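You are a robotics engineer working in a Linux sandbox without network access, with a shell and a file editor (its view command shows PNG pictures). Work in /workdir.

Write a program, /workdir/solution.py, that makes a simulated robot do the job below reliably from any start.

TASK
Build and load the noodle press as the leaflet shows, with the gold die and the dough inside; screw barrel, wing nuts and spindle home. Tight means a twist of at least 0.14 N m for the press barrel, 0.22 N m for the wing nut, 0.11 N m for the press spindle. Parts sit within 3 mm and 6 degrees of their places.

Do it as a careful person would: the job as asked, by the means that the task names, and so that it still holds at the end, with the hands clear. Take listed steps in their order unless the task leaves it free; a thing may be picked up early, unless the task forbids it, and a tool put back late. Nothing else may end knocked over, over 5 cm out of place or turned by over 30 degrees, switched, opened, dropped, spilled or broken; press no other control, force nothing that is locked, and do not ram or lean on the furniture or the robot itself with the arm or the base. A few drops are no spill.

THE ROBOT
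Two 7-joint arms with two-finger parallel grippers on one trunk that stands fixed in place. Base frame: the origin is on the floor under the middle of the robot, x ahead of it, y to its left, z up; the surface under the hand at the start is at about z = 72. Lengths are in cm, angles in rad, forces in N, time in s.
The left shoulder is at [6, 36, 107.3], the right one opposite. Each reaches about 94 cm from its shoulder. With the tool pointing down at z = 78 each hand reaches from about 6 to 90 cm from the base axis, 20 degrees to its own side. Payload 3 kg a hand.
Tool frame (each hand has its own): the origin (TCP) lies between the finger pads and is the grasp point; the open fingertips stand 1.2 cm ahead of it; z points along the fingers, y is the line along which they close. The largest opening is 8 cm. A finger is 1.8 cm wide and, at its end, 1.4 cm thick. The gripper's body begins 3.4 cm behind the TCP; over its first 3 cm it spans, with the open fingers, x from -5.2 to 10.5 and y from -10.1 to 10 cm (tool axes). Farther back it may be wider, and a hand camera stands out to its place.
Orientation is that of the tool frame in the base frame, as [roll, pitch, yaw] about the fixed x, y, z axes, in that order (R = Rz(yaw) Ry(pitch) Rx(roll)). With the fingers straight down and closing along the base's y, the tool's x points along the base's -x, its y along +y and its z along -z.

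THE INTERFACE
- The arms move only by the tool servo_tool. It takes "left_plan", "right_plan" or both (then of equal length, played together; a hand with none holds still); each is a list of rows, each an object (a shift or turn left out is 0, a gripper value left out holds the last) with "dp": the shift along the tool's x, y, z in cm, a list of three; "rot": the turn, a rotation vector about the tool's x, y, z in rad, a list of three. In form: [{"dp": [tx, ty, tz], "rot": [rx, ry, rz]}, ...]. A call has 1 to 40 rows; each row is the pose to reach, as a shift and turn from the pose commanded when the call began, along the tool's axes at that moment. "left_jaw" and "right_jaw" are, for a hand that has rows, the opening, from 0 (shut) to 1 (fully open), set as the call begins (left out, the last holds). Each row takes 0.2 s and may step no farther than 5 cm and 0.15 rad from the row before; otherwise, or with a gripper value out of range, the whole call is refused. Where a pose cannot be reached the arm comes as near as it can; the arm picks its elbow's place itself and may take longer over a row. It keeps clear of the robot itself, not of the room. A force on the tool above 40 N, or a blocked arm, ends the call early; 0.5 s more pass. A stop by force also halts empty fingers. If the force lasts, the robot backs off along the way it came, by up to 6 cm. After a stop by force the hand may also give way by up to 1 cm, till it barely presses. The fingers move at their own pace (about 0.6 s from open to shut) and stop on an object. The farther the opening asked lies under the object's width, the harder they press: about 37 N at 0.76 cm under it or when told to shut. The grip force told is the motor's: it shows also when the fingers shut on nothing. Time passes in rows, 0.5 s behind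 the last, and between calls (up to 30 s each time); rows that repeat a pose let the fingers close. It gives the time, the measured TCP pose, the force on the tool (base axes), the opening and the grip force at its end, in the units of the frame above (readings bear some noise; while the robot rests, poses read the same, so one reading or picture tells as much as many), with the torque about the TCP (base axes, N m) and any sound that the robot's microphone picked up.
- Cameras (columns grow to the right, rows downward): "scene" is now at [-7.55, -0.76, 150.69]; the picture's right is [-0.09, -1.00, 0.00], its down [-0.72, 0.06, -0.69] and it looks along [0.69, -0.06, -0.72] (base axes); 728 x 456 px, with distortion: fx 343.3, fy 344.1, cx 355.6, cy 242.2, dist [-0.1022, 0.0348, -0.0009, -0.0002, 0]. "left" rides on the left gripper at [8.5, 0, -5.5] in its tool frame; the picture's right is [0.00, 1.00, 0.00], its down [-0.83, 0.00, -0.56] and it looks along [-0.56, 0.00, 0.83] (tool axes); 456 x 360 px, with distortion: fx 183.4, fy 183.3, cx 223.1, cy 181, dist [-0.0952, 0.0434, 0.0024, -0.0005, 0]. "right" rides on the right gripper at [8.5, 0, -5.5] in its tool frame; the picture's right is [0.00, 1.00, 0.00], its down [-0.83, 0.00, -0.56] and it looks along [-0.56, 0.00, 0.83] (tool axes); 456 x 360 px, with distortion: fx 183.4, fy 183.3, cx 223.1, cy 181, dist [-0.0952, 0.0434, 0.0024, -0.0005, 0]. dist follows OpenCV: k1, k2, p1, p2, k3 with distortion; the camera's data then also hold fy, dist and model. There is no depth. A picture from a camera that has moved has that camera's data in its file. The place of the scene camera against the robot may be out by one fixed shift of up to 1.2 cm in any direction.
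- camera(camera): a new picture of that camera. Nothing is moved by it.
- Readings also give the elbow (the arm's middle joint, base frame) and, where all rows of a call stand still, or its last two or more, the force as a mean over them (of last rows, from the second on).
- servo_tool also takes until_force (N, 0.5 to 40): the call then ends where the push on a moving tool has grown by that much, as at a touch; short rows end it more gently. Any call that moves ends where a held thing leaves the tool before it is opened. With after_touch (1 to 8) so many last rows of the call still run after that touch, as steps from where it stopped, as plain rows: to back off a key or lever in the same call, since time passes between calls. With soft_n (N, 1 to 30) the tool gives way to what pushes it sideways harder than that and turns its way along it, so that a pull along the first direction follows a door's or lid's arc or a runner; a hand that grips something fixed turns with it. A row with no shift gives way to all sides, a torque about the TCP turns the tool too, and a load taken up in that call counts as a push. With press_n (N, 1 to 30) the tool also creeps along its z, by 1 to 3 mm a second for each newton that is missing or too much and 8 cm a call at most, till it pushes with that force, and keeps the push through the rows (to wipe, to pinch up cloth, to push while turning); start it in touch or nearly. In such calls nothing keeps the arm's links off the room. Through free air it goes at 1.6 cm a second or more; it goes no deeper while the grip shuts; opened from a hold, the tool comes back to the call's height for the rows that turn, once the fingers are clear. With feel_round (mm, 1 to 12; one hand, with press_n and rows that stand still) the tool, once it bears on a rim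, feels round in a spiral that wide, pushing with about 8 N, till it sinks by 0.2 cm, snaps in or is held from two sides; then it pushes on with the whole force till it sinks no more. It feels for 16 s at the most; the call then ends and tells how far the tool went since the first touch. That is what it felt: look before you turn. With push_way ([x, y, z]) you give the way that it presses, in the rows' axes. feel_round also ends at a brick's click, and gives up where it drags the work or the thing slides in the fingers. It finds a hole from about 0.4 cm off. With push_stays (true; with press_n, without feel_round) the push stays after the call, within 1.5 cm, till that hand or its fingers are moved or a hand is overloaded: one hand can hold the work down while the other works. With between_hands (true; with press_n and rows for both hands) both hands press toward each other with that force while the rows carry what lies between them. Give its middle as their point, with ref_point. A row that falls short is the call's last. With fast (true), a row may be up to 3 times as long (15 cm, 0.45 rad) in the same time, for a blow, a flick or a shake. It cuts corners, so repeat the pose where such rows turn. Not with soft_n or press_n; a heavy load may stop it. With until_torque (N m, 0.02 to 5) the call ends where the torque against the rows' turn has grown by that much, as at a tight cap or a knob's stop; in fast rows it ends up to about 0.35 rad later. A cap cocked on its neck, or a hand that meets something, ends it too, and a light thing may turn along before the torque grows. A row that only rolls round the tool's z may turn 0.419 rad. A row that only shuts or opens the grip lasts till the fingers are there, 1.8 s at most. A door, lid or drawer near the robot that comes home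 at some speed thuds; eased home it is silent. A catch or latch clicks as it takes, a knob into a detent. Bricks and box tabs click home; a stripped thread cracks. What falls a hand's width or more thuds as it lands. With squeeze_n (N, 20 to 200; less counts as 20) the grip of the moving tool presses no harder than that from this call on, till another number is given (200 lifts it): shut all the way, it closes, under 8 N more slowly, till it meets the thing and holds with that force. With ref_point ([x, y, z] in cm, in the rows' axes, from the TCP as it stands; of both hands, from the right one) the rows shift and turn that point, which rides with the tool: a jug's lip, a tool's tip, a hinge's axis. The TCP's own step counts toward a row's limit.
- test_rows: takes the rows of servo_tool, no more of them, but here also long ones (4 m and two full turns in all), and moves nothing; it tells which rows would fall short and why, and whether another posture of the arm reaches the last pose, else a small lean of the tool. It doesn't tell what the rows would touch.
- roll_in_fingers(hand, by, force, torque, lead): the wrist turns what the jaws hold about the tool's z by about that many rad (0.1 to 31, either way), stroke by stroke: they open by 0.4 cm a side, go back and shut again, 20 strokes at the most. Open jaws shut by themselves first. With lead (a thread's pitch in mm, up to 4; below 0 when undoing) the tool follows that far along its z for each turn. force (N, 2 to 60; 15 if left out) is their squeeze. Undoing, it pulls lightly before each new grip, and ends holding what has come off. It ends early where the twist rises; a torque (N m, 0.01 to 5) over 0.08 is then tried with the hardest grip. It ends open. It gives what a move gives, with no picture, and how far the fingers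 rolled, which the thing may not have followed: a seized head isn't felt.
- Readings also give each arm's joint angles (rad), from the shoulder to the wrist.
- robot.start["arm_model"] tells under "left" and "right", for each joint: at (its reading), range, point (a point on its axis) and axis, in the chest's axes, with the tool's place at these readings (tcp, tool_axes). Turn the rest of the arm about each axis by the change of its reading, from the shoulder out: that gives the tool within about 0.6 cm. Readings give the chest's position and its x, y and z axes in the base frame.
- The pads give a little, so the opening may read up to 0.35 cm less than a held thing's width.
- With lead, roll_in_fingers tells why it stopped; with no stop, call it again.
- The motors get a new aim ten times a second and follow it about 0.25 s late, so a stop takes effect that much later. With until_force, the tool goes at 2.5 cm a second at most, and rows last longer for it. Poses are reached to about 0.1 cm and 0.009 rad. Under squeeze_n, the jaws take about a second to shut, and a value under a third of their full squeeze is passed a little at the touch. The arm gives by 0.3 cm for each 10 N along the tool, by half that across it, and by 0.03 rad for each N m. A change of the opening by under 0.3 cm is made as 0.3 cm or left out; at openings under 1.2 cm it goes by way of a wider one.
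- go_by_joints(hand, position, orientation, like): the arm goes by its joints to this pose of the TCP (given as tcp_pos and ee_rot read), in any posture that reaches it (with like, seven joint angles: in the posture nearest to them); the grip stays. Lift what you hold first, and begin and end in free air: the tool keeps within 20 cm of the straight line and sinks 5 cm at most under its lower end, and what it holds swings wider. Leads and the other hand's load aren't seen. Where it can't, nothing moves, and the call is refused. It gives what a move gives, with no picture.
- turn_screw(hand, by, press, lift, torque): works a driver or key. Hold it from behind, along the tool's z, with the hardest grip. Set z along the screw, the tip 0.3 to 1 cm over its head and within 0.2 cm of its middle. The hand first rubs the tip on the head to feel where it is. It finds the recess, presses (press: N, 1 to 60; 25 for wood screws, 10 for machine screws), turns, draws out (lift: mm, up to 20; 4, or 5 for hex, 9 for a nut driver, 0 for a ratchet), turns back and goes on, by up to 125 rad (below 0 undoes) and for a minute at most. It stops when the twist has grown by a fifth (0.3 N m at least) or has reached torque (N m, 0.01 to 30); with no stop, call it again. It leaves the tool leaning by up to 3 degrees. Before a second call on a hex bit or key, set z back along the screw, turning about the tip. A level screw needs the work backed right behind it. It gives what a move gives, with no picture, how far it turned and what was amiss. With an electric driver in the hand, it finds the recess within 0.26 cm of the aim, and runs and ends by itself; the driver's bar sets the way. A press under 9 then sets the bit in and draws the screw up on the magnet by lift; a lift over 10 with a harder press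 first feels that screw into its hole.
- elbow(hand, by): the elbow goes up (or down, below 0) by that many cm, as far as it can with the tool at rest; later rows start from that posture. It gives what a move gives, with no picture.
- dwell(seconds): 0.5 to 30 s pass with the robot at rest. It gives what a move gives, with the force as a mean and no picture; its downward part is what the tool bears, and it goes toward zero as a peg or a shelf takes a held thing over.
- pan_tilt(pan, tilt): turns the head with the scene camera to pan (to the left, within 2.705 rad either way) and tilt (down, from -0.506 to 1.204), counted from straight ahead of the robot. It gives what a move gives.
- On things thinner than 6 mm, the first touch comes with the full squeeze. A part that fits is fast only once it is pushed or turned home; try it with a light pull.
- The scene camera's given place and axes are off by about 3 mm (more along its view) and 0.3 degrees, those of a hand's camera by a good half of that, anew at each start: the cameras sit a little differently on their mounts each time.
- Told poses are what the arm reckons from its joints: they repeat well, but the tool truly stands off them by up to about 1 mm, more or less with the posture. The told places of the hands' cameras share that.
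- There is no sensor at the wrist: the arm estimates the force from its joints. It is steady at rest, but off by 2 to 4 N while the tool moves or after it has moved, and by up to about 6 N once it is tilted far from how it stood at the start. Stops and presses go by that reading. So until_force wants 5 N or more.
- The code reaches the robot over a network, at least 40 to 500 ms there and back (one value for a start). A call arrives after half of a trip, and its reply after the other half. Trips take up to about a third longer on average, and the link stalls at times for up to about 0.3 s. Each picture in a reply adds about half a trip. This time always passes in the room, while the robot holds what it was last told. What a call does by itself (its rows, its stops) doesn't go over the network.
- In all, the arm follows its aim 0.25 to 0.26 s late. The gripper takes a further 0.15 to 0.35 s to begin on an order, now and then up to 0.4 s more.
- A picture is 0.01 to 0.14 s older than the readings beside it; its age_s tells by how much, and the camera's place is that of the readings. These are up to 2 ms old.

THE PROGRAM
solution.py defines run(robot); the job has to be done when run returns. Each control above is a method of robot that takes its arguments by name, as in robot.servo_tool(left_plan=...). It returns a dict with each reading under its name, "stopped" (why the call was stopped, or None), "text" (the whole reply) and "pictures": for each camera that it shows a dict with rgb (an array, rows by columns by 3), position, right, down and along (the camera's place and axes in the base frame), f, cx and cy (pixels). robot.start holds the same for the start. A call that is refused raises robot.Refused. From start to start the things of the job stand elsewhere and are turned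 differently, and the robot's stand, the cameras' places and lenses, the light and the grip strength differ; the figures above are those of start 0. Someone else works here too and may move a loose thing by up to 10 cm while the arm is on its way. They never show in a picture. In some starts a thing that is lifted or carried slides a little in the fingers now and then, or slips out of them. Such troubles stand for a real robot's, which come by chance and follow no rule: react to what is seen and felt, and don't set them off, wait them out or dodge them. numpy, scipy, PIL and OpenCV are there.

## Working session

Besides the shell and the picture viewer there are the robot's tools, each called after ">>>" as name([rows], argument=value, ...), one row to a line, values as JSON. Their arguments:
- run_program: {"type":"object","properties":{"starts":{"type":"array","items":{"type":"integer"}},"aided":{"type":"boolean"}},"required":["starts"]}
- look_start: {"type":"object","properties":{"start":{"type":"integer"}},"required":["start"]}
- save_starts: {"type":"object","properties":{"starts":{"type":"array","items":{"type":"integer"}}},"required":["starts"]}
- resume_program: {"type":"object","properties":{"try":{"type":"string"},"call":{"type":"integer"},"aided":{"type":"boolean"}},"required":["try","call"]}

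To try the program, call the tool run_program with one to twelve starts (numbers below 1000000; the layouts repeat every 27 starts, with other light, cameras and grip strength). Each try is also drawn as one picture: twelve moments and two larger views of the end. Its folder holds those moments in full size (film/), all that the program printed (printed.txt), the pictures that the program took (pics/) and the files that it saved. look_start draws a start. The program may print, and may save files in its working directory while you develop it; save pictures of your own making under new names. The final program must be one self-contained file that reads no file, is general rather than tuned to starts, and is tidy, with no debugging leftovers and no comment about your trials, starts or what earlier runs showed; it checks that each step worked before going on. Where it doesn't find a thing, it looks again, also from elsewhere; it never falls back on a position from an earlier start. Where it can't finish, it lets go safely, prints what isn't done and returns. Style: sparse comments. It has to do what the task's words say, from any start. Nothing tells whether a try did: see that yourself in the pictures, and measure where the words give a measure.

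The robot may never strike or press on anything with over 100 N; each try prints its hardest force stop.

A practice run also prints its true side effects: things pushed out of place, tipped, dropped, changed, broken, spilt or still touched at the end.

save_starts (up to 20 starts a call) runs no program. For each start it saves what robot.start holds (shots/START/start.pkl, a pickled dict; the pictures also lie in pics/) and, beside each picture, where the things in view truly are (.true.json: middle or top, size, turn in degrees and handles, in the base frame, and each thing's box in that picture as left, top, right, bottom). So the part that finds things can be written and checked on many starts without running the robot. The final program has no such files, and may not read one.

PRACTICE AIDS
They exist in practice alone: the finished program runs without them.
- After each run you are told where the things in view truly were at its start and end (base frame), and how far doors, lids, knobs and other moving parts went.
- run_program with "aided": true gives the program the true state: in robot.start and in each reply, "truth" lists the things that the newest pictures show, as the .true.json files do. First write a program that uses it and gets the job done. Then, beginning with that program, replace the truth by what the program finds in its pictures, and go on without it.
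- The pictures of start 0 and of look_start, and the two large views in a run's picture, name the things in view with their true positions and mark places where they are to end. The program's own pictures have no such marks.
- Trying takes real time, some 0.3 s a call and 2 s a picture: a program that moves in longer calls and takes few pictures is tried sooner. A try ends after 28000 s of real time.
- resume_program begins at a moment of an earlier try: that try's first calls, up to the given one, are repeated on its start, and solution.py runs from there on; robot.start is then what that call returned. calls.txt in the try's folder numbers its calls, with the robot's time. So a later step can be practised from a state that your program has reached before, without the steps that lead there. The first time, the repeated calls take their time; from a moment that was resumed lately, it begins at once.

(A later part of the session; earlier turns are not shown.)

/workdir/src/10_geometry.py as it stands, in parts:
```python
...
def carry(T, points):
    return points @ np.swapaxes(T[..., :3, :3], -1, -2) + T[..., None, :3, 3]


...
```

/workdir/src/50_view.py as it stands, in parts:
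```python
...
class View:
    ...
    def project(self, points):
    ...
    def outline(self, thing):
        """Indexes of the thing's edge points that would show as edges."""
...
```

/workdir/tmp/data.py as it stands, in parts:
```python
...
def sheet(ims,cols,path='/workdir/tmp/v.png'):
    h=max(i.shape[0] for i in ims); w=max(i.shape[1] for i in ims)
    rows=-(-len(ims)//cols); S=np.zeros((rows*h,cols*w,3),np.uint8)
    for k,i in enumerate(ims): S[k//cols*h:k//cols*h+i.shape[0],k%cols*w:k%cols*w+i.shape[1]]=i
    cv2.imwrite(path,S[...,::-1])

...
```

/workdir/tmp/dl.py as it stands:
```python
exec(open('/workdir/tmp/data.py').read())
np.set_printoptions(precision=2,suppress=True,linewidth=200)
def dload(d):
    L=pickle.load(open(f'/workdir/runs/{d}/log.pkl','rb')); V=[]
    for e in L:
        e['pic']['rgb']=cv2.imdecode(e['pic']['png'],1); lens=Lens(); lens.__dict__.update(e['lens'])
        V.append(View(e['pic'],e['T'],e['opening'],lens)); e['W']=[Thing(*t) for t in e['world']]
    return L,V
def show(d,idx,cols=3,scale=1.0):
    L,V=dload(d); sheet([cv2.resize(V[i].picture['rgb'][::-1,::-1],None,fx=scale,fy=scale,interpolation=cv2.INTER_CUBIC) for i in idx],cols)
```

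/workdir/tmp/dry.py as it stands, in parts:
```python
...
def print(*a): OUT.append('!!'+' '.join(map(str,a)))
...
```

```bash
cd /workdir; sed -n '/== yoke/,$p' runs/039_start8/log.txt | grep -v -E " (again|survey) " | cut -c1-190 | head -150
```

```text
== yoke at call 219
 499 #222 v48 drag yoke 1.01 [89.77 13.68 73.02] t9 y-95.9 ERR [-0.03 -0.02  0.12] t8 y84
 512 #224 v48 hook yoke -0.23 [3.0, 0.8, 0.9]
 516 #225 v48 hooked yoke -0.90 [10.4, -1.8, 6.7]
 525 #230 v50 closely yoke 1.05 [89.51 14.31 72.58] t0 y-89.7 ERR [-0.09  0.01 -0.02] t0 y90
 538 #233 v51 drag yoke 1.04 [89.54 14.32 72.62] t0 y-89.7 ERR [-0.06  0.02  0.02] t0 y90
 549 #235 v51 hook yoke -0.13 [2.5, -0.3, -0.1]
 554 #236 v51 hooked yoke -0.61 [12.8, -0.1, 7.6]
   > ['left hand out of reach, approached as far as the arm can: row 1']
 559 #239 v51 elbow left 0.33 0.14
 563 #242 v53 closely yoke 0.96 [89.43 14.47 72.6 ] t0 y-89.5 ERR [-0.07 -0.03  0.  ] t0 y91
 575 #245 v54 drag yoke 0.94 [89.39 14.46 72.52] t8 y-89.7 ERR [-0.11 -0.04 -0.08] t0 y91
 584 #247 v54 hook yoke -0.10 [1.2, 0.3, 1.2]
 589 #248 v54 hooked yoke -0.59 [10.8, -0.8, 7.1]
 597 #253 v56 closely yoke 0.94 [89.35 14.55 72.58] t0 y-90.0 ERR [-0.05 -0.05 -0.02] t0 y90
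 607 #256 v57 drag yoke 0.94 [89.3  14.57 72.6 ] t8 y-90.3 ERR [-0.1  -0.03 -0.  ] t0 y90
 617 #258 v57 hook yoke -0.20 [2.0, 1.3, 1.1]
 621 #259 v57 hooked yoke -0.68 [10.4, -0.6, 6.6]
 630 #264 v59 closely yoke 0.95 [89.32 14.66 72.59] t0 y-89.8 ERR [-0.08 -0.04 -0.01] t0 y90
 639 #267 v60 drag yoke 0.95 [89.31 14.65 72.61] t8 y-90.1 ERR [-0.09 -0.05  0.01] t0 y90
 649 #269 v60 hook yoke -0.26 [2.1, 0.6, 3.4]
 653 #270 v60 hooked yoke -0.70 [10.5, -1.3, 6.9]
 661 #275 v62 closely yoke 0.94 [89.26 14.73 72.57] t0 y-89.9 ERR [-0.04 -0.07 -0.03] t0 y90
 673 #278 v63 drag yoke 0.84 [89.23 15.9  72.49] t8 y-90.0 ERR [-0.07  1.1  -0.11] t0 y90
   > ['left hand out of reach, approached as far as the arm can: row 1']
 682 #280 v63 elbow left 0.34 0.14
 686 #281 v63 hook yoke 0.14 [2.3, 0.9, 2.6]
 690 #282 v63 hooked yoke -0.46 [10.3, 0.3, 8.6]
   > ['left hand out of reach, approached as far as the arm can: row 1']
 700 #287 v64 elbow left -0.39 -0.30
 700 #288 v65 closely yoke 0.93 [89.26 14.76 72.56] t0 y-89.9 ERR [-0.04 -0.04 -0.04] t0 y90
 709 #291 v66 drag yoke 0.95 [89.23 14.79 72.62] t8 y-90.1 ERR [-0.07 -0.01  0.02] t0 y90
 721 #293 v66 hook yoke -0.21 [1.7, -0.5, 1.6]
 725 #294 v66 hooked yoke -0.69 [11.5, -0.4, 7.3]
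 733 #299 v68 closely yoke 0.95 [89.33 14.86 72.59] t0 y-89.8 ERR [-0.07 -0.04 -0.01] t0 y90
 745 #302 v69 drag yoke 0.87 [89.39 16.09 72.72] t0 y-89.7 ERR [-0.01  1.19  0.12] t0 y90
 755 #304 v69 hook yoke -0.14 [1.1, -0.1, 0.8]
 759 #305 v69 hooked yoke -0.75 [10.9, 0.5, 7.6]
   > ['left hand out of reach, approached as far as the arm can: row 1']
 769 #310 v70 elbow left -0.32 -0.08
 769 #311 v71 closely yoke 0.94 [89.22 14.83 72.58] t0 y-89.9 ERR [-0.08 -0.07 -0.02] t0 y90
 781 #314 v72 drag yoke 0.85 [89.34 16.61 72.82] t0 y-89.8 ERR [0.04 1.71 0.22] t0 y90
   > ['left hand out of reach, approached as far as the arm can: row 1']
 790 #316 v72 elbow left 0.44 0.34
 794 #317 v72 hook yoke -0.21 [1.7, 1.9, 2.7]
 798 #318 v72 hooked yoke -0.78 [11.1, -1.4, 8.8]
 806 #323 v74 closely yoke 0.93 [89.22 14.82 72.57] t0 y-89.8 ERR [-0.08 -0.08 -0.03] t0 y90
!! yoke: the yoke could not be taken the right way
== yoke at call 324
 819 #327 v75 drag yoke 0.87 [89.27 16.03 72.68] t0 y-89.7 ERR [-0.03  1.13  0.08] t0 y90
 831 #329 v75 hook yoke -0.08 [0.7, 0.3, 2.8]
 836 #330 v75 hooked yoke -0.67 [10.6, 0.6, 7.0]
   > ['left hand out of reach, approached as far as the arm can: row 1']
 845 #335 v76 elbow left -0.29 -0.04
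 845 #336 v77 closely yoke 0.93 [89.25 14.84 72.56] t0 y-89.8 ERR [-0.05 -0.06 -0.04] t0 y90
 856 #339 v78 drag yoke 0.87 [89.26 16.06 72.68] t0 y-89.7 ERR [-0.04  1.16  0.08] t0 y90
 868 #341 v78 hook yoke -0.07 [0.5, 1.2, 2.6]
 872 #342 v78 hooked yoke -0.67 [9.6, 0.1, 6.9]
 880 #347 v80 closely yoke 0.94 [89.21 14.84 72.6 ] t0 y-89.8 ERR [-0.09 -0.06  0.  ] t0 y90
 892 #350 v81 drag yoke 0.83 [89.25 16.05 72.62] t0 y-89.7 ERR [-0.05  1.15  0.02] t0 y90
 904 #352 v81 hook yoke 0.01 [2.5, 0.4, 1.1]
 909 #353 v81 hooked yoke -0.60 [9.9, 0.1, 8.1]
 916 #358 v83 closely yoke 0.93 [89.22 14.81 72.57] t0 y-89.7 ERR [-0.08 -0.09 -0.03] t0 y90
 929 #361 v84 drag yoke 0.95 [89.17 14.83 72.61] t9 y-90.1 ERR [-0.13 -0.07  0.01] t0 y90
 939 #363 v84 hook yoke -0.23 [1.8, 1.4, 1.9]
 944 #364 v84 hooked yoke -0.71 [11.0, 0.2, 8.4]
 952 #369 v86 closely yoke 0.97 [89.35 15.01 72.6 ] t0 y-90.3 ERR [-0.05 -0.09  0.  ] t0 y90
 963 #372 v87 drag yoke 0.93 [89.37 15.02 72.66] t0 y-90.3 ERR [-0.03 -0.08  0.06] t0 y90
 974 #374 v87 hook yoke -0.18 [0.9, 0.1, 2.9]
 979 #375 v87 hooked yoke -0.67 [11.9, 0.4, 8.8]
 987 #380 v89 closely yoke 0.97 [89.25 15.18 72.61] t0 y-89.5 ERR [-0.05 -0.02  0.01] t0 y91
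 999 #383 v90 drag yoke 0.94 [89.21 15.18 72.6 ] t8 y-89.8 ERR [-0.09 -0.02  0.  ] t0 y91
1010 #385 v90 hook yoke -0.21 [1.4, 0.6, 2.4]
1015 #386 v90 hooked yoke -0.68 [11.3, -0.7, 9.6]
1023 #391 v92 closely yoke 0.93 [89.1  15.27 72.59] t0 y-89.7 ERR [-0.   -0.03 -0.01] t0 y90
   > ['left hand out of reach, approached as far as the arm can: row 1']
1035 #393 v92 elbow left 0.33 0.17
1035 #394 v93 drag yoke 0.91 [89.1  15.25 72.59] t0 y-89.6 ERR [-0.   -0.05 -0.01] t0 y90
1046 #396 v93 hook yoke -0.08 [1.7, 2.7, 2.0]
   > stop: stopped in row 6 (left hand): the force on the tool passed its limit at 40 N (the readings are from after the stop); the commanded pose is now the measured one
1048 #397 v93 hooked yoke 0.23 [2.0, 0.6, 3.5]
   > ['left hand out of reach, approached as far as the arm can: row 1']
1057 #402 v94 elbow left -0.38 -0.17
1057 #403 v95 closely yoke 0.94 [89.12 15.71 72.59] t0 y-89.8 ERR [-0.08 -0.09 -0.01] t0 y90
   > ['left hand out of reach, approached as far as the arm can: row 1']
1069 #405 v95 elbow left 0.30 0.30
1069 #406 v96 drag yoke 0.93 [89.14 15.68 72.6 ] t0 y-89.7 ERR [-0.06 -0.12 -0.  ] t0 y90
   > ['left hand out of reach, approached as far as the arm can: row 1']
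1076 #408 v96 elbow left 0.31 0.31
1080 #409 v96 hook yoke -0.10 [2.0, 0.8, 2.7]
1084 #410 v96 hooked yoke -0.57 [7.8, -0.4, 6.7]
1093 #415 v98 closely yoke 0.95 [87.57 16.1  72.6 ] t0 y-87.8 ERR [-0.03  0.   -0.  ] t0 y92
1101 #417 v99 drag yoke 0.86 [87.61 16.05 72.61] t0 y-88.0 ERR [ 0.01 -0.05  0.01] t0 y92
1112 #419 v99 hook yoke -0.12 [2.8, 1.4, 3.3]
1116 #420 v99 hooked yoke -0.57 [10.1, -0.8, 8.6]
1127 #426 v101 closely yoke 0.94 [87.55 16.16 72.59] t0 y-87.8 ERR [-0.05 -0.04 -0.01] t0 y92
!! yoke: the yoke could not be taken the right way
== yoke at call 427
1138 #429 v102 drag yoke 0.88 [87.59 16.1  72.61] t0 y-88.1 ERR [-0.01 -0.1   0.01] t0 y92
1150 #431 v102 hook yoke -0.13 [0.5, 2.0, 1.6]
1154 #432 v102 hooked yoke -0.60 [9.6, -1.3, 9.9]
   > ['left hand out of reach, approached as far as the arm can: row 1']
1167 #438 v103 elbow left 0.29 0.28
1167 #439 v104 closely yoke 0.97 [87.6  16.34 72.6 ] t0 y-87.6 ERR [-0.   -0.06  0.  ] t0 y93
   > ['left hand out of reach, approached as far as the arm can: row 1']
1177 #441 v104 elbow left 0.29 0.29
1177 #442 v105 drag yoke 0.93 [87.42 16.42 72.83] t0 y-88.3 ERR [-0.18  0.02  0.23] t0 y93
   > ['left hand out of reach, approached as far as the arm can: row 1']
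1185 #444 v105 elbow left 0.32 0.14
1189 #445 v105 hook yoke -0.37 [2.3, 2.4, 5.0]
1193 #446 v105 hooked yoke -0.82 [8.5, -0.2, 9.2]
1202 #451 v107 closely yoke 0.94 [86.35 16.88 72.62] t0 y-86.5 ERR [-0.05 -0.02  0.02] t0 y94
1210 #453 v108 drag yoke 0.90 [86.32 16.73 72.63] t0 y-86.7 ERR [-0.08 -0.17  0.03] t0 y94
1222 #455 v108 hook yoke -0.12 [2.2, 1.0, 2.3]
1226 #456 v108 hooked yoke -0.59 [9.0, -0.7, 7.8]
   > ['left hand out of reach, approached as far as the arm can: row 1']
1233 #459 v108 elbow left 0.35 0.15
1236 #462 v110 closely yoke 0.97 [86.39 17.01 72.65] t0 y-86.1 ERR [-0.01  0.01  0.05] t0 y94
1247 #464 v111 drag yoke 0.88 [86.4  16.87 72.58] t0 y-86.0 ERR [ 0.   -0.13 -0.02] t0 y94
1258 #466 v111 hook yoke -0.13 [1.5, 1.4, 2.2]
1262 #467 v111 hooked yoke -0.55 [7.7, -0.4, 7.9]
1271 #472 v113 closely yoke 0.97 [86.4  17.19 72.62] t0 y-86.3 ERR [ 0.   -0.01  0.02] t0 y94
1280 #474 v114 drag yoke 0.88 [86.33 17.11 72.66] t0 y-86.7 ERR [-0.07 -0.09  0.06] t0 y94
1292 #476 v114 hook yoke -0.16 [0.6, 0.6, 1.9]
1296 #477 v114 hooked yoke -0.65 [8.2, -1.2, 7.5]
   > ['left hand out of reach, approached as far as the arm can: row 1']
1303 #480 v114 elbow left 0.40 0.22
1306 #483 v116 closely yoke 0.96 [86.3  17.36 72.63] t0 y-86.2 ERR [ 0.   -0.04  0.03] t0 y94
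1316 #485 v117 drag yoke 0.88 [86.29 17.22 72.59] t0 y-86.4 ERR [-0.01 -0.18 -0.01] t0 y94
1327 #487 v117 hook yoke -0.10 [0.5, 0.9, 2.9]
1332 #488 v117 hooked yoke -0.57 [7.6, -0.4, 8.4]
   > ['left hand out of reach, approached as far as the arm can: row 1']
1338 #491 v117 elbow left 0.38 0.17
1342 #494 v119 closely yoke 0.96 [86.29 17.49 72.62] t0 y-86.2 ERR [-0.01 -0.01  0.02] t0 y94
1351 #496 v120 drag yoke 0.90 [86.28 17.37 72.64] t0 y-86.4 ERR [-0.02 -0.13  0.04] t0 y94
1362 #498 v120 hook yoke -0.17 [0.6, 2.6, 2.5]
1366 #499 v120 hooked yoke -0.58 [7.4, -0.6, 6.4]
   > ['left hand out of reach, approached as far as the arm can: row 1']
1372 #502 v120 elbow left 0.28 0.28
1376 #505 v122 closely yoke 0.96 [86.26 17.55 72.61] t0 y-86.4 ERR [-0.04 -0.05  0.01] t0 y94
1386 #507 v123 drag yoke 0.91 [86.21 17.44 72.64] t0 y-86.7 ERR [-0.09 -0.16  0.04] t0 y94
1398 #509 v123 hook yoke -0.15 [0.5, 2.0, 3.6]
1402 #510 v123 hooked yoke -0.62 [8.0, -0.6, 8.8]
   > ['left hand out of reach, approached as far as the arm can: row 1']
1408 #513 v123 elbow left 0.43 0.28
1412 #516 v125 closely yoke 0.95 [86.24 17.61 72.63] t0 y-86.4 ERR [-0.06 -0.09  0.03] t0 y94
1422 #518 v126 drag yoke 0.91 [86.2  17.49 72.62] t0 y-86.7 ERR [-0.1  -0.21  0.02] t0 y94
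1433 #520 v126 hook yoke -0.14 [-0.3, 1.7, 3.2]
1437 #521 v126 hooked yoke -0.59 [6.7, 0.6, 6.5]
   > ['left hand out of reach, approached as far as the arm can: row 1']
```

```bash
cd /workdir; sed -n '/== nut/,$p' runs/039_start16/log.txt | grep -v -E " (again|survey) [^n]" | cut -c1-190 | head -70; echo; grep -B12 -A8 -E "^!! (bridge|barrel|dough)" runs/039_start16/log.txt | cut -c1-190
```

```text
== nut at call 336
   > ['right hand out of reach, approached as far as the arm can: row 1']
 657 #338 v54 elbow right -0.45 -0.33
 657 #339 v55 look nut 0.88 [69.51  7.03 73.42] t90 ERR [0.21 0.23 0.02] t90 y-88
   > ['right hand out of reach, approached as far as the arm can: row 1']
 660 #341 v55 elbow right -0.37 -0.17
 660 #342 v56 look nut 0.92 [69.47  6.98 73.42] t90 ERR [0.17 0.18 0.02] t90 y-88
 660 #342 v56 both nut 0.90 [69.48  6.98 73.42] t90 ERR [0.18 0.18 0.02] t90 y-88
 660 #342 v56 move nut 19.45 [69.48  6.98 73.42] t90 right hold((0, 0, 0.75), 3.7, 'tip up') [60.2   8.87 74.76]
 670 #345 v56 grip nut 0.00 28.60 [-0.02  0.02  0.01]
!! nut: the fingers did not close on the nut as planned
== nut at call 347
 676 #349 v57 look nut 0.19 [71.75  9.88 73.42] t90 ERR [-1.05  1.18 -0.18] t0 y178
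 676 #349 v57 wide nut 0.55 [75.56  1.81 74.3 ] t117 ERR [ 2.76 -6.89  0.7 ] t0 y178
!! nut: there is no way to take the nut
== nut at call 350
!! nut: there is no way to take the nut
 723 #369 v65 again nut 0.57 [75.09  1.22 73.99] t87 ERR [ 2.29 -7.48  0.39] t0 y178
 723 #369 v65 again nut 0.72 [ 69.16 -22.33  73.42] t90 ERR [-0.04  0.07  0.02] t90 y52
== nut at call 369
 743 #372 v66 look nut 0.40 [76.67  1.49 74.3 ] t118 ERR [ 3.87 -7.21  0.7 ] t0 y178
 743 #372 v66 wide nut 0.69 [85.77 -5.04 73.3 ] t123 ERR [ 12.97 -13.74  -0.3 ] t0 y178
!! nut: there is no way to take the nut
== nut at call 373
!! nut: there is no way to take the nut
   > ['right hand out of reach, approached as far as the arm can: row 1']
 755 #378 v67 elbow right 0.43 0.21
 772 #392 v74 again nut 0.39 [87.27 -3.64 73.3 ] t123 ERR [ 14.47 -12.34  -0.3 ] t0 y178
 772 #392 v74 again nut 0.72 [ 69.16 -22.35  73.42] t90 ERR [-0.04  0.05  0.02] t90 y52
 772 #392 v74 survey nut 0.57 [75.11  1.15 73.98] t91 ERR [ 2.31 -7.55  0.38] t0 y178
== nut at call 392
   > ['right hand out of reach, approached as far as the arm can: row 1']
 800 #395 v74 elbow right 0.35 0.20
 800 #396 v75 look nut 0.39 [73.96  1.99 74.47] t87 ERR [ 1.16 -6.71  0.87] t0 y178
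 800 #396 v75 wide nut 0.56 [86.83 -3.21 73.3 ] t123 ERR [ 14.03 -11.91  -0.3 ] t0 y178
!! nut: there is no way to take the nut
== nut at call 397
!! nut: there is no way to take the nut
!! Not done: nut, nut, spindle

 107 #45 v13 stand stand 0.65 [77.17 -9.36 72.83] t0 y-92.7 ERR [-0.03  0.14] t0 y-93 216.96
 111 #47 v13 lower cup 0.14 [77.22 -9.33 75.54] t0 [-0.9, -0.3, 0.5]
 114 #50 v14 stand stand 0.65 [77.18 -9.36 72.8 ] t0 y-92.8 ERR [-0.02  0.14] t0 y-93 287.72
 114 #50 v14 seated cup 0.90 [77.21 -9.36 75.52] t0 ERR [-0.09  0.14  0.12] t0 [0.02 0.   0.12]
== bridge at call 50
 123 #53 v15 look bridge 1.02 [82.   13.46 74.59] t0 y-90.1 ERR [ 0.   -0.04 -0.01] t0 y-90
 126 #55 v16 look bridge 0.93 [82.01 13.47 74.57] t0 y-90.1 ERR [ 0.01 -0.03 -0.03] t0 y-90
 126 #55 v16 both bridge 1.03 [82.01 13.46 74.57] t0 y-90.1 ERR [ 0.01 -0.04 -0.03] t0 y-90
 126 #55 v16 move bridge 9.16 [82.01 13.46 74.57] t0 y-90.1 left hold((0, 0, 0), 5.8, '') [61.74 -5.19 74.09]
 137 #58 v16 grip bridge 5.78 37.00 [ 0.05 -0.01 -0.07]
   > stop: stopped in row 20 (left hand): the held thing left the tool; the commanded pose is now the measured one
   > ['heard: thud']
!! bridge: the bridge slipped in the fingers
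 147 #63 v17 lost bridge 1.06 [61.86 -4.94 73.37] t0 y-89.9 ERR [-0.04 -0.04 -0.03] t0 y-90 [np.float64(1.0560014224587497), np.float64(0.9558489215986402), np.float64(0.9546309026462577)]
== bridge at call 63
   > ['right hand out of reach, approached as far as the arm can: row 1']
 158 #66 v17 elbow right -0.47 -0.33
 158 #67 v18 look bridge 1.06 [61.91 -4.89 73.44] t0 y-90.0 ERR [0.01 0.01 0.04] t0 y-90
 162 #69 v19 look bridge 1.04 [61.91 -4.85 73.43] t0 y-90.0 ERR [0.01 0.05 0.03] t0 y-90
 162 #69 v19 both bridge 1.05 [61.9  -4.88 73.43] t0 y-90.1 ERR [0.   0.02 0.03] t0 y-90
 162 #69 v19 move bridge 0.00 [61.9  -4.88 73.43] t0 y-90.1 right hold((0, -2.03, 0), 1.75, 'seat') False
--
 232 #97 v24 felt die 0.38 [77.03 -9.38 81.08] t0 [-0.14 -0.02  0.38] [1.6, 1.4, 1.6]
 234 #100 v25 stand stand 0.63 [77.16 -9.36 72.63] t0 y-92.8 ERR [-0.04  0.14] t0 y-93 222.26
 234 #100 v25 seated die 0.85 [77.12 -9.41 80.78] t2 ERR [0.02 0.09 0.08] t0 [-0.04 -0.05  0.08]
== barrel at call 100
   > ['right hand out of reach, approached as far as the arm can: row 1']
 240 #102 v25 elbow right -0.45 -0.30
 240 #103 v26 look barrel 0.83 [ 80.15 -39.21  75.5 ] t0 ERR [0.05 0.19 0.  ] t0
 243 #105 v27 look barrel 0.83 [ 80.15 -39.27  75.5 ] t0 ERR [0.05 0.13 0.  ] t0
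 243 #105 v27 both barrel 0.83 [ 80.15 -39.25  75.5 ] t0 ERR [0.05 0.15 0.  ] t0
 243 #105 v27 move barrel 2.25 [ 80.15 -39.25  75.5 ] t0 right hold((0, 0, 0), 4.0, 'seat') False
 252 #108 v27 grip barrel 4.07 36.60 [ 0.   -0.02 -0.07]
   > stop: stopped in row 3 (right hand): the held thing left the tool; the commanded pose is now the measured one
!! barrel: the barrel slipped in the fingers
 257 #112 v28 lost barrel 0.81 [ 80.3  -39.23  75.5 ] t0 ERR [0.1  0.17 0.  ] t0 [np.float64(0.8094359075428923), np.float64(0.6613159989355623), np.float64(0.6616998338222337)]
== barrel at call 112
 260 #114 v29 look barrel 0.83 [ 80.29 -39.23  75.5 ] t0 ERR [0.09 0.17 0.  ] t0
 263 #116 v30 look barrel 0.82 [ 80.27 -39.28  75.5 ] t0 ERR [0.07 0.12 0.  ] t0
 263 #116 v30 both barrel 0.82 [ 80.28 -39.27  75.5 ] t0 ERR [0.08 0.13 0.  ] t0
 263 #116 v30 move barrel 2.25 [ 80.28 -39.27  75.5 ] t0 right hold((0, 0, 0), 4.0, 'seat') False
 272 #119 v30 grip barrel 4.07 36.50 [-0.02  0.02  0.01]
 278 #122 v31 held barrel 0.63 [77.29 -9.33 86.3 ] t0 ERR [-0.01  0.17  0.1 ] t0 156.21 [-0.02 -0.   -0.04] 0.73
--
 429 #206 v34 look dough 0.96 [ 68.98 -19.01  74.2 ] t0 ERR [0.08 0.09 0.  ] t0
 431 #208 v35 look dough 0.87 [ 69.   -18.99  74.2 ] t0 ERR [0.1  0.11 0.  ] t0
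 431 #208 v35 both dough 0.91 [ 68.99 -19.    74.2 ] t0 ERR [0.09 0.1  0.  ] t0
 431 #208 v35 move dough 2.93 [ 68.99 -19.    74.2 ] t0 right hold((0, 0, 0), 2.78, 'seat') False
 444 #214 v35 pinch dough 2.82 2.81 0.10 0.20 0.10
 450 #218 v35 pinch dough 2.81 2.70 0.20 0.60 0.10
 456 #222 v35 pinch dough 2.80 2.81 0.10 0.10 0.10
 462 #226 v35 pinch dough 2.78 2.77 0.10 0.10 0.10
 468 #230 v35 pinch dough 2.75 2.77 0.10 0.00 0.10
 473 #234 v35 pinch dough 2.69 2.51 1.50 2.20 2.30
 473 #234 v35 grip dough 2.51 2.30 [-0.24  0.15 -0.01]
 475 #236 v36 held dough 0.37 [ 69.21 -18.98  78.66] t1 ERR [ 0.31  0.22 -0.04] t1 37.63 [-0.04 -0.02  0.03] 0.24
!! dough: the dough slipped out of the fingers
 475 #237 v37 held dough 0.40 [ 69.13 -19.03  78.66] t10 ERR [ 0.23  0.17 -0.04] t1 38.80 [0.09 0.   0.01] 0.28
 479 #240 v38 lost dough 0.87 [ 69.01 -19.12  74.2 ] t0 ERR [0.11 0.08 0.  ] t0 [np.float64(0.868467105823998), np.float64(0.7867710822626964), np.float64(0.7821844098107422)]
== dough at call 240
 482 #242 v39 look dough 0.99 [ 69.02 -19.1   74.2 ] t0 ERR [0.12 0.1  0.  ] t0
 484 #244 v40 look dough 0.81 [ 69.02 -19.05  74.2 ] t0 ERR [0.12 0.15 0.  ] t0
 484 #244 v40 both dough 0.90 [ 69.02 -19.07  74.2 ] t0 ERR [0.12 0.13 0.  ] t0
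 484 #244 v40 move dough 2.27 [ 69.02 -19.07  74.2 ] t0 right hold((0, 0, 0), 2.78, 'seat') False
 495 #250 v40 pinch dough 2.82 2.81 0.00 0.00 0.00
```

```bash
cd /workdir; sed -n '/== nut/,$p' runs/039_start25/log.txt | grep -v -E " (again|survey) [^n]| stroke " | cut -c1-190 | sed -n 25,120p
```

```text
 543 #292 v51 look nut 0.84 [59.95  5.87 73.65] t0 ERR [-0.05  0.07  0.05] t0 y105
 545 #294 v52 look nut 0.85 [59.93  5.9  73.65] t0 ERR [-0.07  0.1   0.05] t0 y105
 545 #294 v52 both nut 0.84 [59.93  5.89 73.65] t0 ERR [-0.07  0.09  0.05] t0 y105
 545 #294 v52 move nut 0.00 [59.93  5.89 73.65] t0 left hold((0, 0, 0), 3.8, 'seat') False
   > ['left hand out of reach, approached as far as the arm can: row 1']
 552 #297 v52 elbow left 0.76 0.31
 558 #299 v52 grip nut 3.72 40.80 [0.07 0.03 0.1 ]
   > ['left hand out of reach, approached as far as the arm can: row 1']
 566 #303 v52 elbow left -0.32 -0.32
 566 #304 v53 held nut 0.74 [78.25  3.55 93.88] t1 ERR [-0.15 -0.25  0.18] t1 y-15 35.12 [0.35 0.05 0.1 ] 0.76
 566 #304 v53 stand stand 0.77 [77.2  -3.02 72.6 ] t0 y-98.0 ERR [-0.2  -0.02] t0 y82 50.99
   > ['left hand out of reach, approached as far as the arm can: row 1']
 568 #306 v53 elbow left -0.31 -0.31
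 568 #307 v54 held nut 0.77 [78.16  3.97 93.93] t1 ERR [-0.14 -0.23  0.13] t1 y-16 38.13 [-0.04  0.02  0.  ] 0.76
 568 #307 v54 stand stand 0.80 [77.17 -3.01 72.6 ] t0 y-98.0 ERR [-0.23 -0.01] t0 y82 49.91
 572 #309 v54 lower nut 1.63 [78.17  3.98 92.08] t0 [-0.4, 0.7, 3.5]
   > stop: stopped in row 3 (left hand): it sank and bears again, or is held from two sides; the commanded pose is now the measured one
 576 #310 v54 felt nut 0.91 [78.18  3.78 91.36] t0 [ 0.04 -0.15  0.91] [-0.3, 0.5, 2.0]
 580 #311 v54 sweep nut 1.43 -3.87
   > stop: stopped in row 11 (left hand): the torque grew by the amount asked; the commanded pose is now the measured one
 666 #339 v54 more screw 0.49 1.63 26.80 0.45
 669 #342 v55 stand stand 0.74 [77.19 -3.04 72.62] t0 y-97.6 ERR [-0.21 -0.04] t0 y82 135.10
 669 #342 v55 seated nut 0.55 [78.33  3.91 90.5 ] t0 ERR [ 0.03 -0.09  0.1 ] t0 y-140 [0.21 0.02 0.05]
== nut at call 342
 677 #345 v56 look nut 0.78 [ 73.23 -15.89  73.42] t90 ERR [0.03 0.01 0.02] t90 y-24
 679 #347 v57 look nut 0.74 [ 73.2  -15.89  73.42] t90 ERR [-0.    0.01  0.02] t90 y-24
 679 #347 v57 both nut 0.76 [ 73.22 -15.89  73.42] t90 ERR [0.02 0.01 0.02] t90 y-24
 679 #347 v57 move nut 15.61 [ 73.22 -15.89  73.42] t90 right hold((0, 0, 0.75), 3.7, 'tip up') [66.41 -4.36 74.76]
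 687 #350 v57 grip nut 3.58 40.90 [-0.02 -0.03  0.08]
   > stop: stopped in row 12 (right hand): the held thing left the tool; the commanded pose is now the measured one
!! nut: the nut slipped in the fingers
 695 #355 v58 lost nut 0.00 [0]
   > ['right hand out of reach, approached as far as the arm can: row 1']
 699 #357 v58 elbow right -0.45 -0.07
 701 #360 v60 closely nut 0.54 [ 80.31 -11.69  74.57] t89 ERR [ 5.21 -0.69 -0.23] t90 y-62
== nut at call 360
   > ['right hand out of reach, approached as far as the arm can: row 1']
 711 #362 v60 elbow right 0.31 0.31
 711 #363 v61 look nut 0.11 [81.25 -9.72 74.62] t90 ERR [ 6.15  1.28 -0.18] t90 y-62
 711 #363 v61 wide nut 0.12 [81.43 -8.71 74.5 ] t123 ERR [ 6.33  2.29 -0.3 ] t90 y-62
   > ['right hand out of reach, approached as far as the arm can: row 1']
 715 #365 v61 elbow right 0.31 0.31
 715 #366 v62 look nut 0.15 [ 82.22 -11.87  74.06] t110 ERR [ 7.12 -0.87 -0.74] t90 y-62
 715 #366 v62 wide nut 0.58 [86.5  -1.88 73.33] t122 ERR [11.4   9.12 -1.47] t90 y-62
!! nut: there is no way to take the nut
== nut at call 367
!! nut: there is no way to take the nut
   > ['left hand out of reach, approached as far as the arm can: row 1']
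 735 #379 v66 elbow left 0.78 0.44
   > ['left hand out of reach, approached as far as the arm can: row 1']
 738 #382 v67 elbow left 0.37 -0.01
 742 #387 v70 again nut 0.48 [87.18 -4.77 73.23] t127 ERR [12.08  6.23 -1.57] t90 y-62
 742 #387 v70 survey nut 0.44 [87.04 -5.44 73.3 ] t123 ERR [11.94  5.56 -1.5 ] t90 y-62
   > ['left hand out of reach, approached as far as the arm can: row 1']
 763 #391 v71 elbow left 0.40 0.26
 763 #392 v72 closely nut 0.05 [87.71  7.45 73.3 ] t123 ERR [  9.41   3.45 -17.1 ] t0 y-139
 769 #396 v74 closely nut 0.03 [86.48 13.36 73.42] t90 ERR [  8.18   9.36 -16.98] t0 y-139
 783 #402 v76 closely nut 0.06 [88.24 -5.86 73.62] t10 ERR [13.14  5.14 -1.18] t90 y-62
   > ['left hand out of reach, approached as far as the arm can: row 1']
 798 #407 v77 elbow left 0.36 0.15
 798 #408 v78 closely nut 0.03 [88.26  4.2  73.37] t125 ERR [  9.96   0.2  -17.03] t0 y-139
   > ['right hand out of reach, approached as far as the arm can: row 1']
 811 #413 v79 elbow right 0.27 0.27
 811 #414 v80 closely nut 0.08 [87.81 -3.85 73.3 ] t123 ERR [12.71  7.15 -1.5 ] t90 y-62
 823 #419 v82 closely nut 0.06 [86.93 16.07 73.3 ] t123 ERR [  8.63  12.07 -17.1 ] t0 y-139
== nut at call 419
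   > ['left hand out of reach, approached as far as the arm can: row 1']
 830 #423 v83 elbow left -0.46 -0.33
   > ['right hand out of reach, approached as far as the arm can: row 1']
 843 #431 v86 elbow right 0.81 0.46
   > ['right hand out of reach, approached as far as the arm can: row 1']
 846 #434 v87 elbow right 0.40 0.17
 850 #439 v90 survey nut 0.45 [86.96 -2.72 73.3 ] t123 ERR [11.86  8.28 -1.5 ] t90 y-62
   > ['right hand out of reach, approached as far as the arm can: row 1']
 867 #442 v90 elbow right 0.38 0.18
   > ['right hand out of reach, approached as far as the arm can: row 1']
 870 #445 v91 elbow right 0.29 0.29
 870 #446 v92 closely nut 0.08 [87.84 -4.7  73.3 ] t123 ERR [12.74  6.3  -1.5 ] t90 y-62
   > ['left hand out of reach, approached as far as the arm can: row 1']
 886 #451 v93 elbow left -0.34 -0.12
 886 #452 v94 closely nut 0.03 [86.25 14.5  73.42] t90 ERR [  7.95  10.5  -16.98] t0 y-139
 893 #456 v96 closely nut 0.15 [86.85  2.02 73.3 ] t123 ERR [11.75 13.02 -1.5 ] t90 y-62
 899 #460 v98 closely nut 0.07 [87.93  6.59 73.3 ] t123 ERR [  9.63   2.59 -17.1 ] t0 y-139
 906 #464 v100 closely nut 0.06 [87.09 16.05 73.53] t124 ERR [  8.79  12.05 -16.87] t0 y-139
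   > ['right hand out of reach, approached as far as the arm can: row 1']
 917 #467 v100 elbow right 0.32 0.32
   > ['right hand out of reach, approached as far as the arm can: row 1']
 919 #470 v101 elbow right 0.32 0.32
 919 #471 v102 closely nut 0.05 [87.75 -4.36 73.3 ] t123 ERR [12.65  6.64 -1.5 ] t90 y-62
!! nut: the nut was not found
== nut at call 472
 944 #490 v110 survey nut 0.40 [86.93  7.76 73.3 ] t123 ERR [  8.63   3.76 -17.1 ] t0 y-139
 966 #496 v112 closely nut 0.09 [87.76 -4.51 73.3 ] t123 ERR [12.66  6.49 -1.5 ] t90 y-62
 977 #501 v114 closely nut 0.23 [87.35  1.43 73.36] t126 ERR [12.25 12.43 -1.44] t90 y-62
 984 #505 v116 closely nut 0.03 [86.34 14.46 73.42] t90 ERR [  8.04  10.46 -16.98] t0 y-139
 990 #509 v118 closely nut 0.10 [86.59 14.66 73.42] t90 ERR [  8.29  10.66 -16.98] t0 y-139
```

```bash
cd /workdir; python3 - <<'E'
exec(open('tmp/dl.py').read())
show('039_start16',[55,56,57,58,59,60],3,1.3)
E
```

```text
(no output)
```

View /workdir/tmp/v.png

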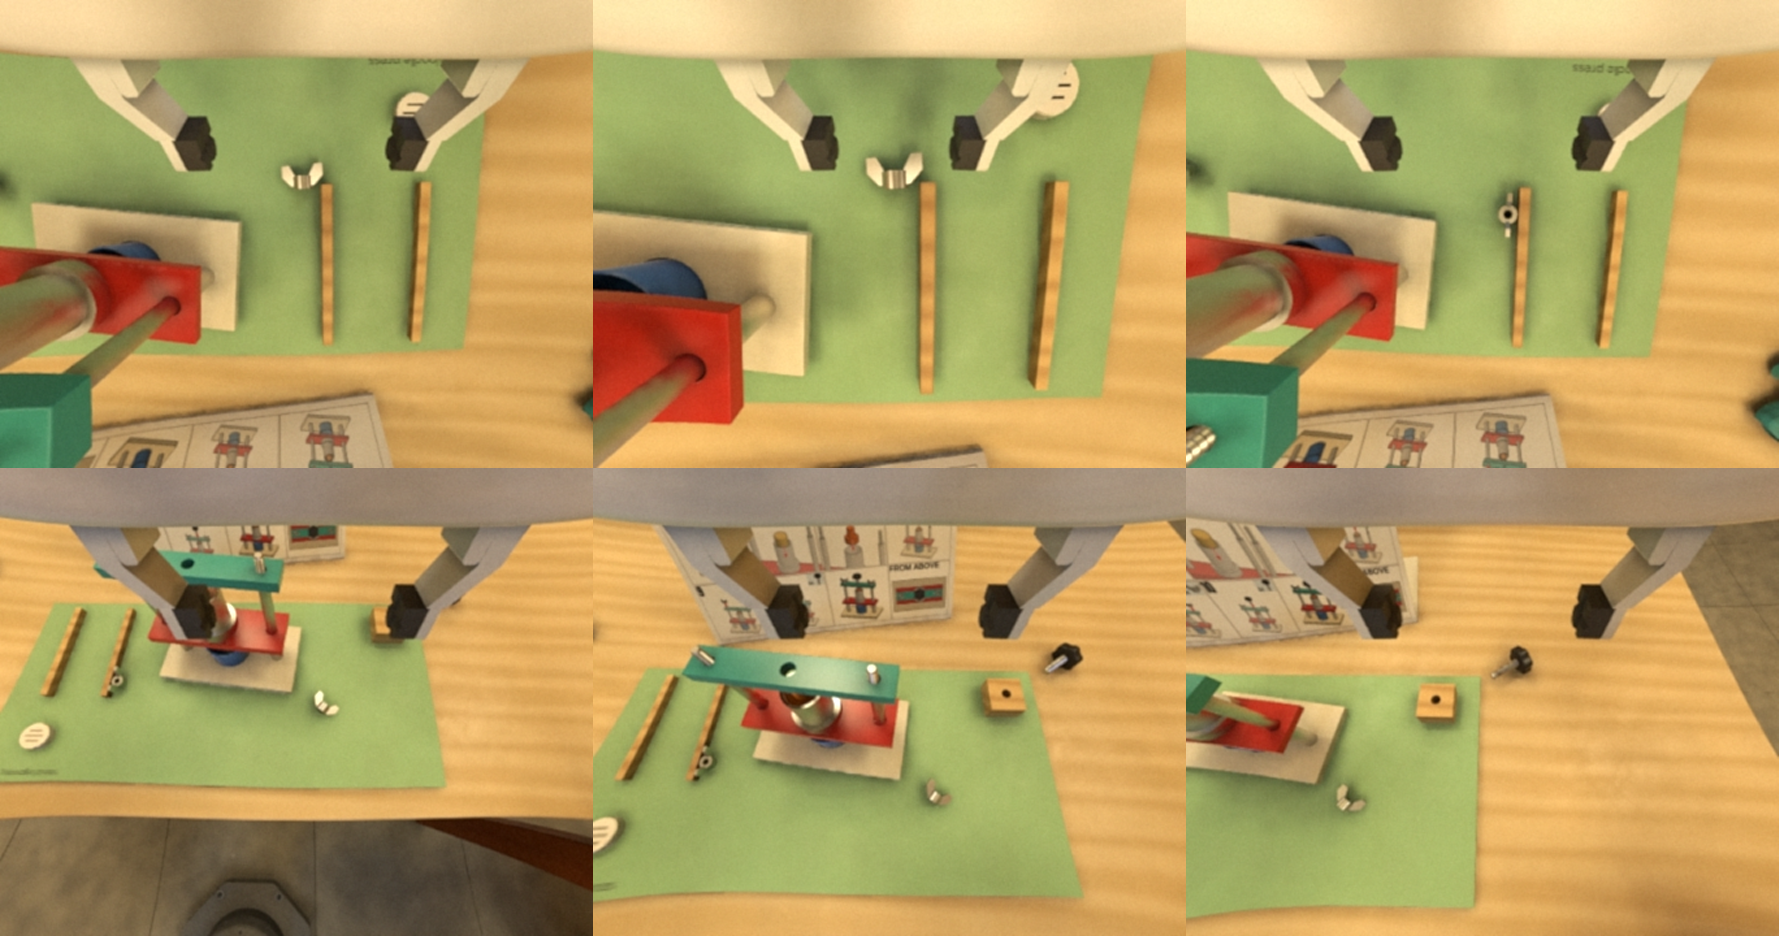

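```bash
cd /workdir; cat tmp/data.py | head -60; cat > tmp/ov.py <<'E'
exec(open('/workdir/tmp/dl.py').read())
def overlay(v,things,scale=2.5,crop=None):
    im=cv2.resize(v.picture['rgb'],None,fx=scale,fy=scale,interpolation=cv2.INTER_CUBIC).copy()
    for t in things:
        idx=v.outline(t)
        for u in v.project(carry(t.T,t.shape.points[idx])):
            cv2.circle(im,(int((u[0]+.5)*scale),int((u[1]+.5)*scale)),1,(255,0,255),-1)
    return im[::-1,::-1]
E
python3 - <<'E'
exec(open('tmp/ov.py').read())
L,V=dload('039_start16')
sheet([overlay(V[i],L[i]['W'],2) for i in (56,57)],2)
for t in L[57]['W']: print(t.kind,t.p)
print([t for t in L[57]['truth'] if 'nut' in t['name']])
E
```

```text
exec(open('/workdir/tmp/lib.py').read())
def load(start,run='032'):
    L=pickle.load(open(f'/workdir/runs/{run}_start{start}/log.pkl','rb'))
    for e in L: e['pic']['rgb']=cv2.imdecode(e['pic']['png'],1)
    return L
def all_truth(L):
    seen=[]
    for e in L:
        for t in e['truth']:
            if (t['name'] in NAMES or 'leaflet' in t['name']) and not any(o['name']==t['name'] and (t['name']!='wing nut' or np.allclose(o['centre'],t['centre'],atol=1)) for o in seen): seen.append(t)
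    return seen
def sheet(ims,cols,path='/workdir/tmp/v.png'):
    h=max(i.shape[0] for i in ims); w=max(i.shape[1] for i in ims)
    rows=-(-len(ims)//cols); S=np.zeros((rows*h,cols*w,3),np.uint8)
    for k,i in enumerate(ims): S[k//cols*h:k//cols*h+i.shape[0],k%cols*w:k%cols*w+i.shape[1]]=i
    cv2.imwrite(path,S[...,::-1])

def views_of(L):
    lens={h:Lens() for h in SIDES}
    V=[View(e['pic'],e['T'],e['opening'],lens[e['hand']]) for e in L]
    for h in SIDES: calibrate([v for v in V[:8] if v.lens is lens[h]])
    return V,lens
def crop(v,things,centre=None,half=None,size=300,draw=True,col=(255,0,255),world=None):
    t=things[0]
    c=v.project((t.p if centre is None else centre)[None])[0]
    if half is None: half=np.abs(v.project(carry(t.T,t.shape.corners))-c).max()*1.25+3
    k=size/2/half
    M=np.array([[-k,0,size/2+k*c[0]],[0,-k,size/2+k*c[1]]])
    im=cv2.warpAffine(v.picture['rgb'],M,(size,size),flags=cv2.INTER_CUBIC)
    if draw:
      for t in things:
        i=v.outline(t); P=carry(t.T,t.shape.points[i])
        if world is not None: P=P[v.sees(P,[w for w in world if w is not t]+v.fingers)]
        uv=v.project(P)@M[:,:2].T+M[:,2]
        for q in uv: cv2.circle(im,(int(q[0]*16),int(q[1]*16)),14,col,-1,cv2.LINE_AA,4)
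    return im
board [72.94 -8.02 72.6 ]
rails [77.95 13.48 72.6 ]
block [ 82.42 -34.02  72.6 ]
leaflet [96.5 -7.  72. ]
stand [77.65 -9.57 72.6 ]
cup [77.65 -9.57 75.4 ]
bridge [77.65 -9.57 80.  ]
die [77.65 -9.57 80.7 ]
barrel [77.65 -9.57 83.1 ]
dough [77.65 -9.57 82.8 ]
piston [77.65 -9.57 85.9 ]
yoke [77.65 -9.57 88.8 ]
spindle [ 88.63 -43.33  73.93]
ribbon die [63.98 16.98 73.1 ]
nut [69.48  6.98 73.42]
nut [ 69.23 -23.34  73.61]
[{'name': 'wing nut', 'centre': [72.8, 8.7, 73.6], 'size': [3.8, 1.7, 2.1], 'yaw': 178.0, 'tilt': 0, 'foot_top_z': [72.6, 74.7]}, {'name': 'wing nut', 'centre': [69.2, -22.4, 73.4], 'size': [3.8, 1.7, 2.1], 'yaw': 52.0, 'tilt': 90, 'foot_top_z': [72.0, 74.8]}]
```

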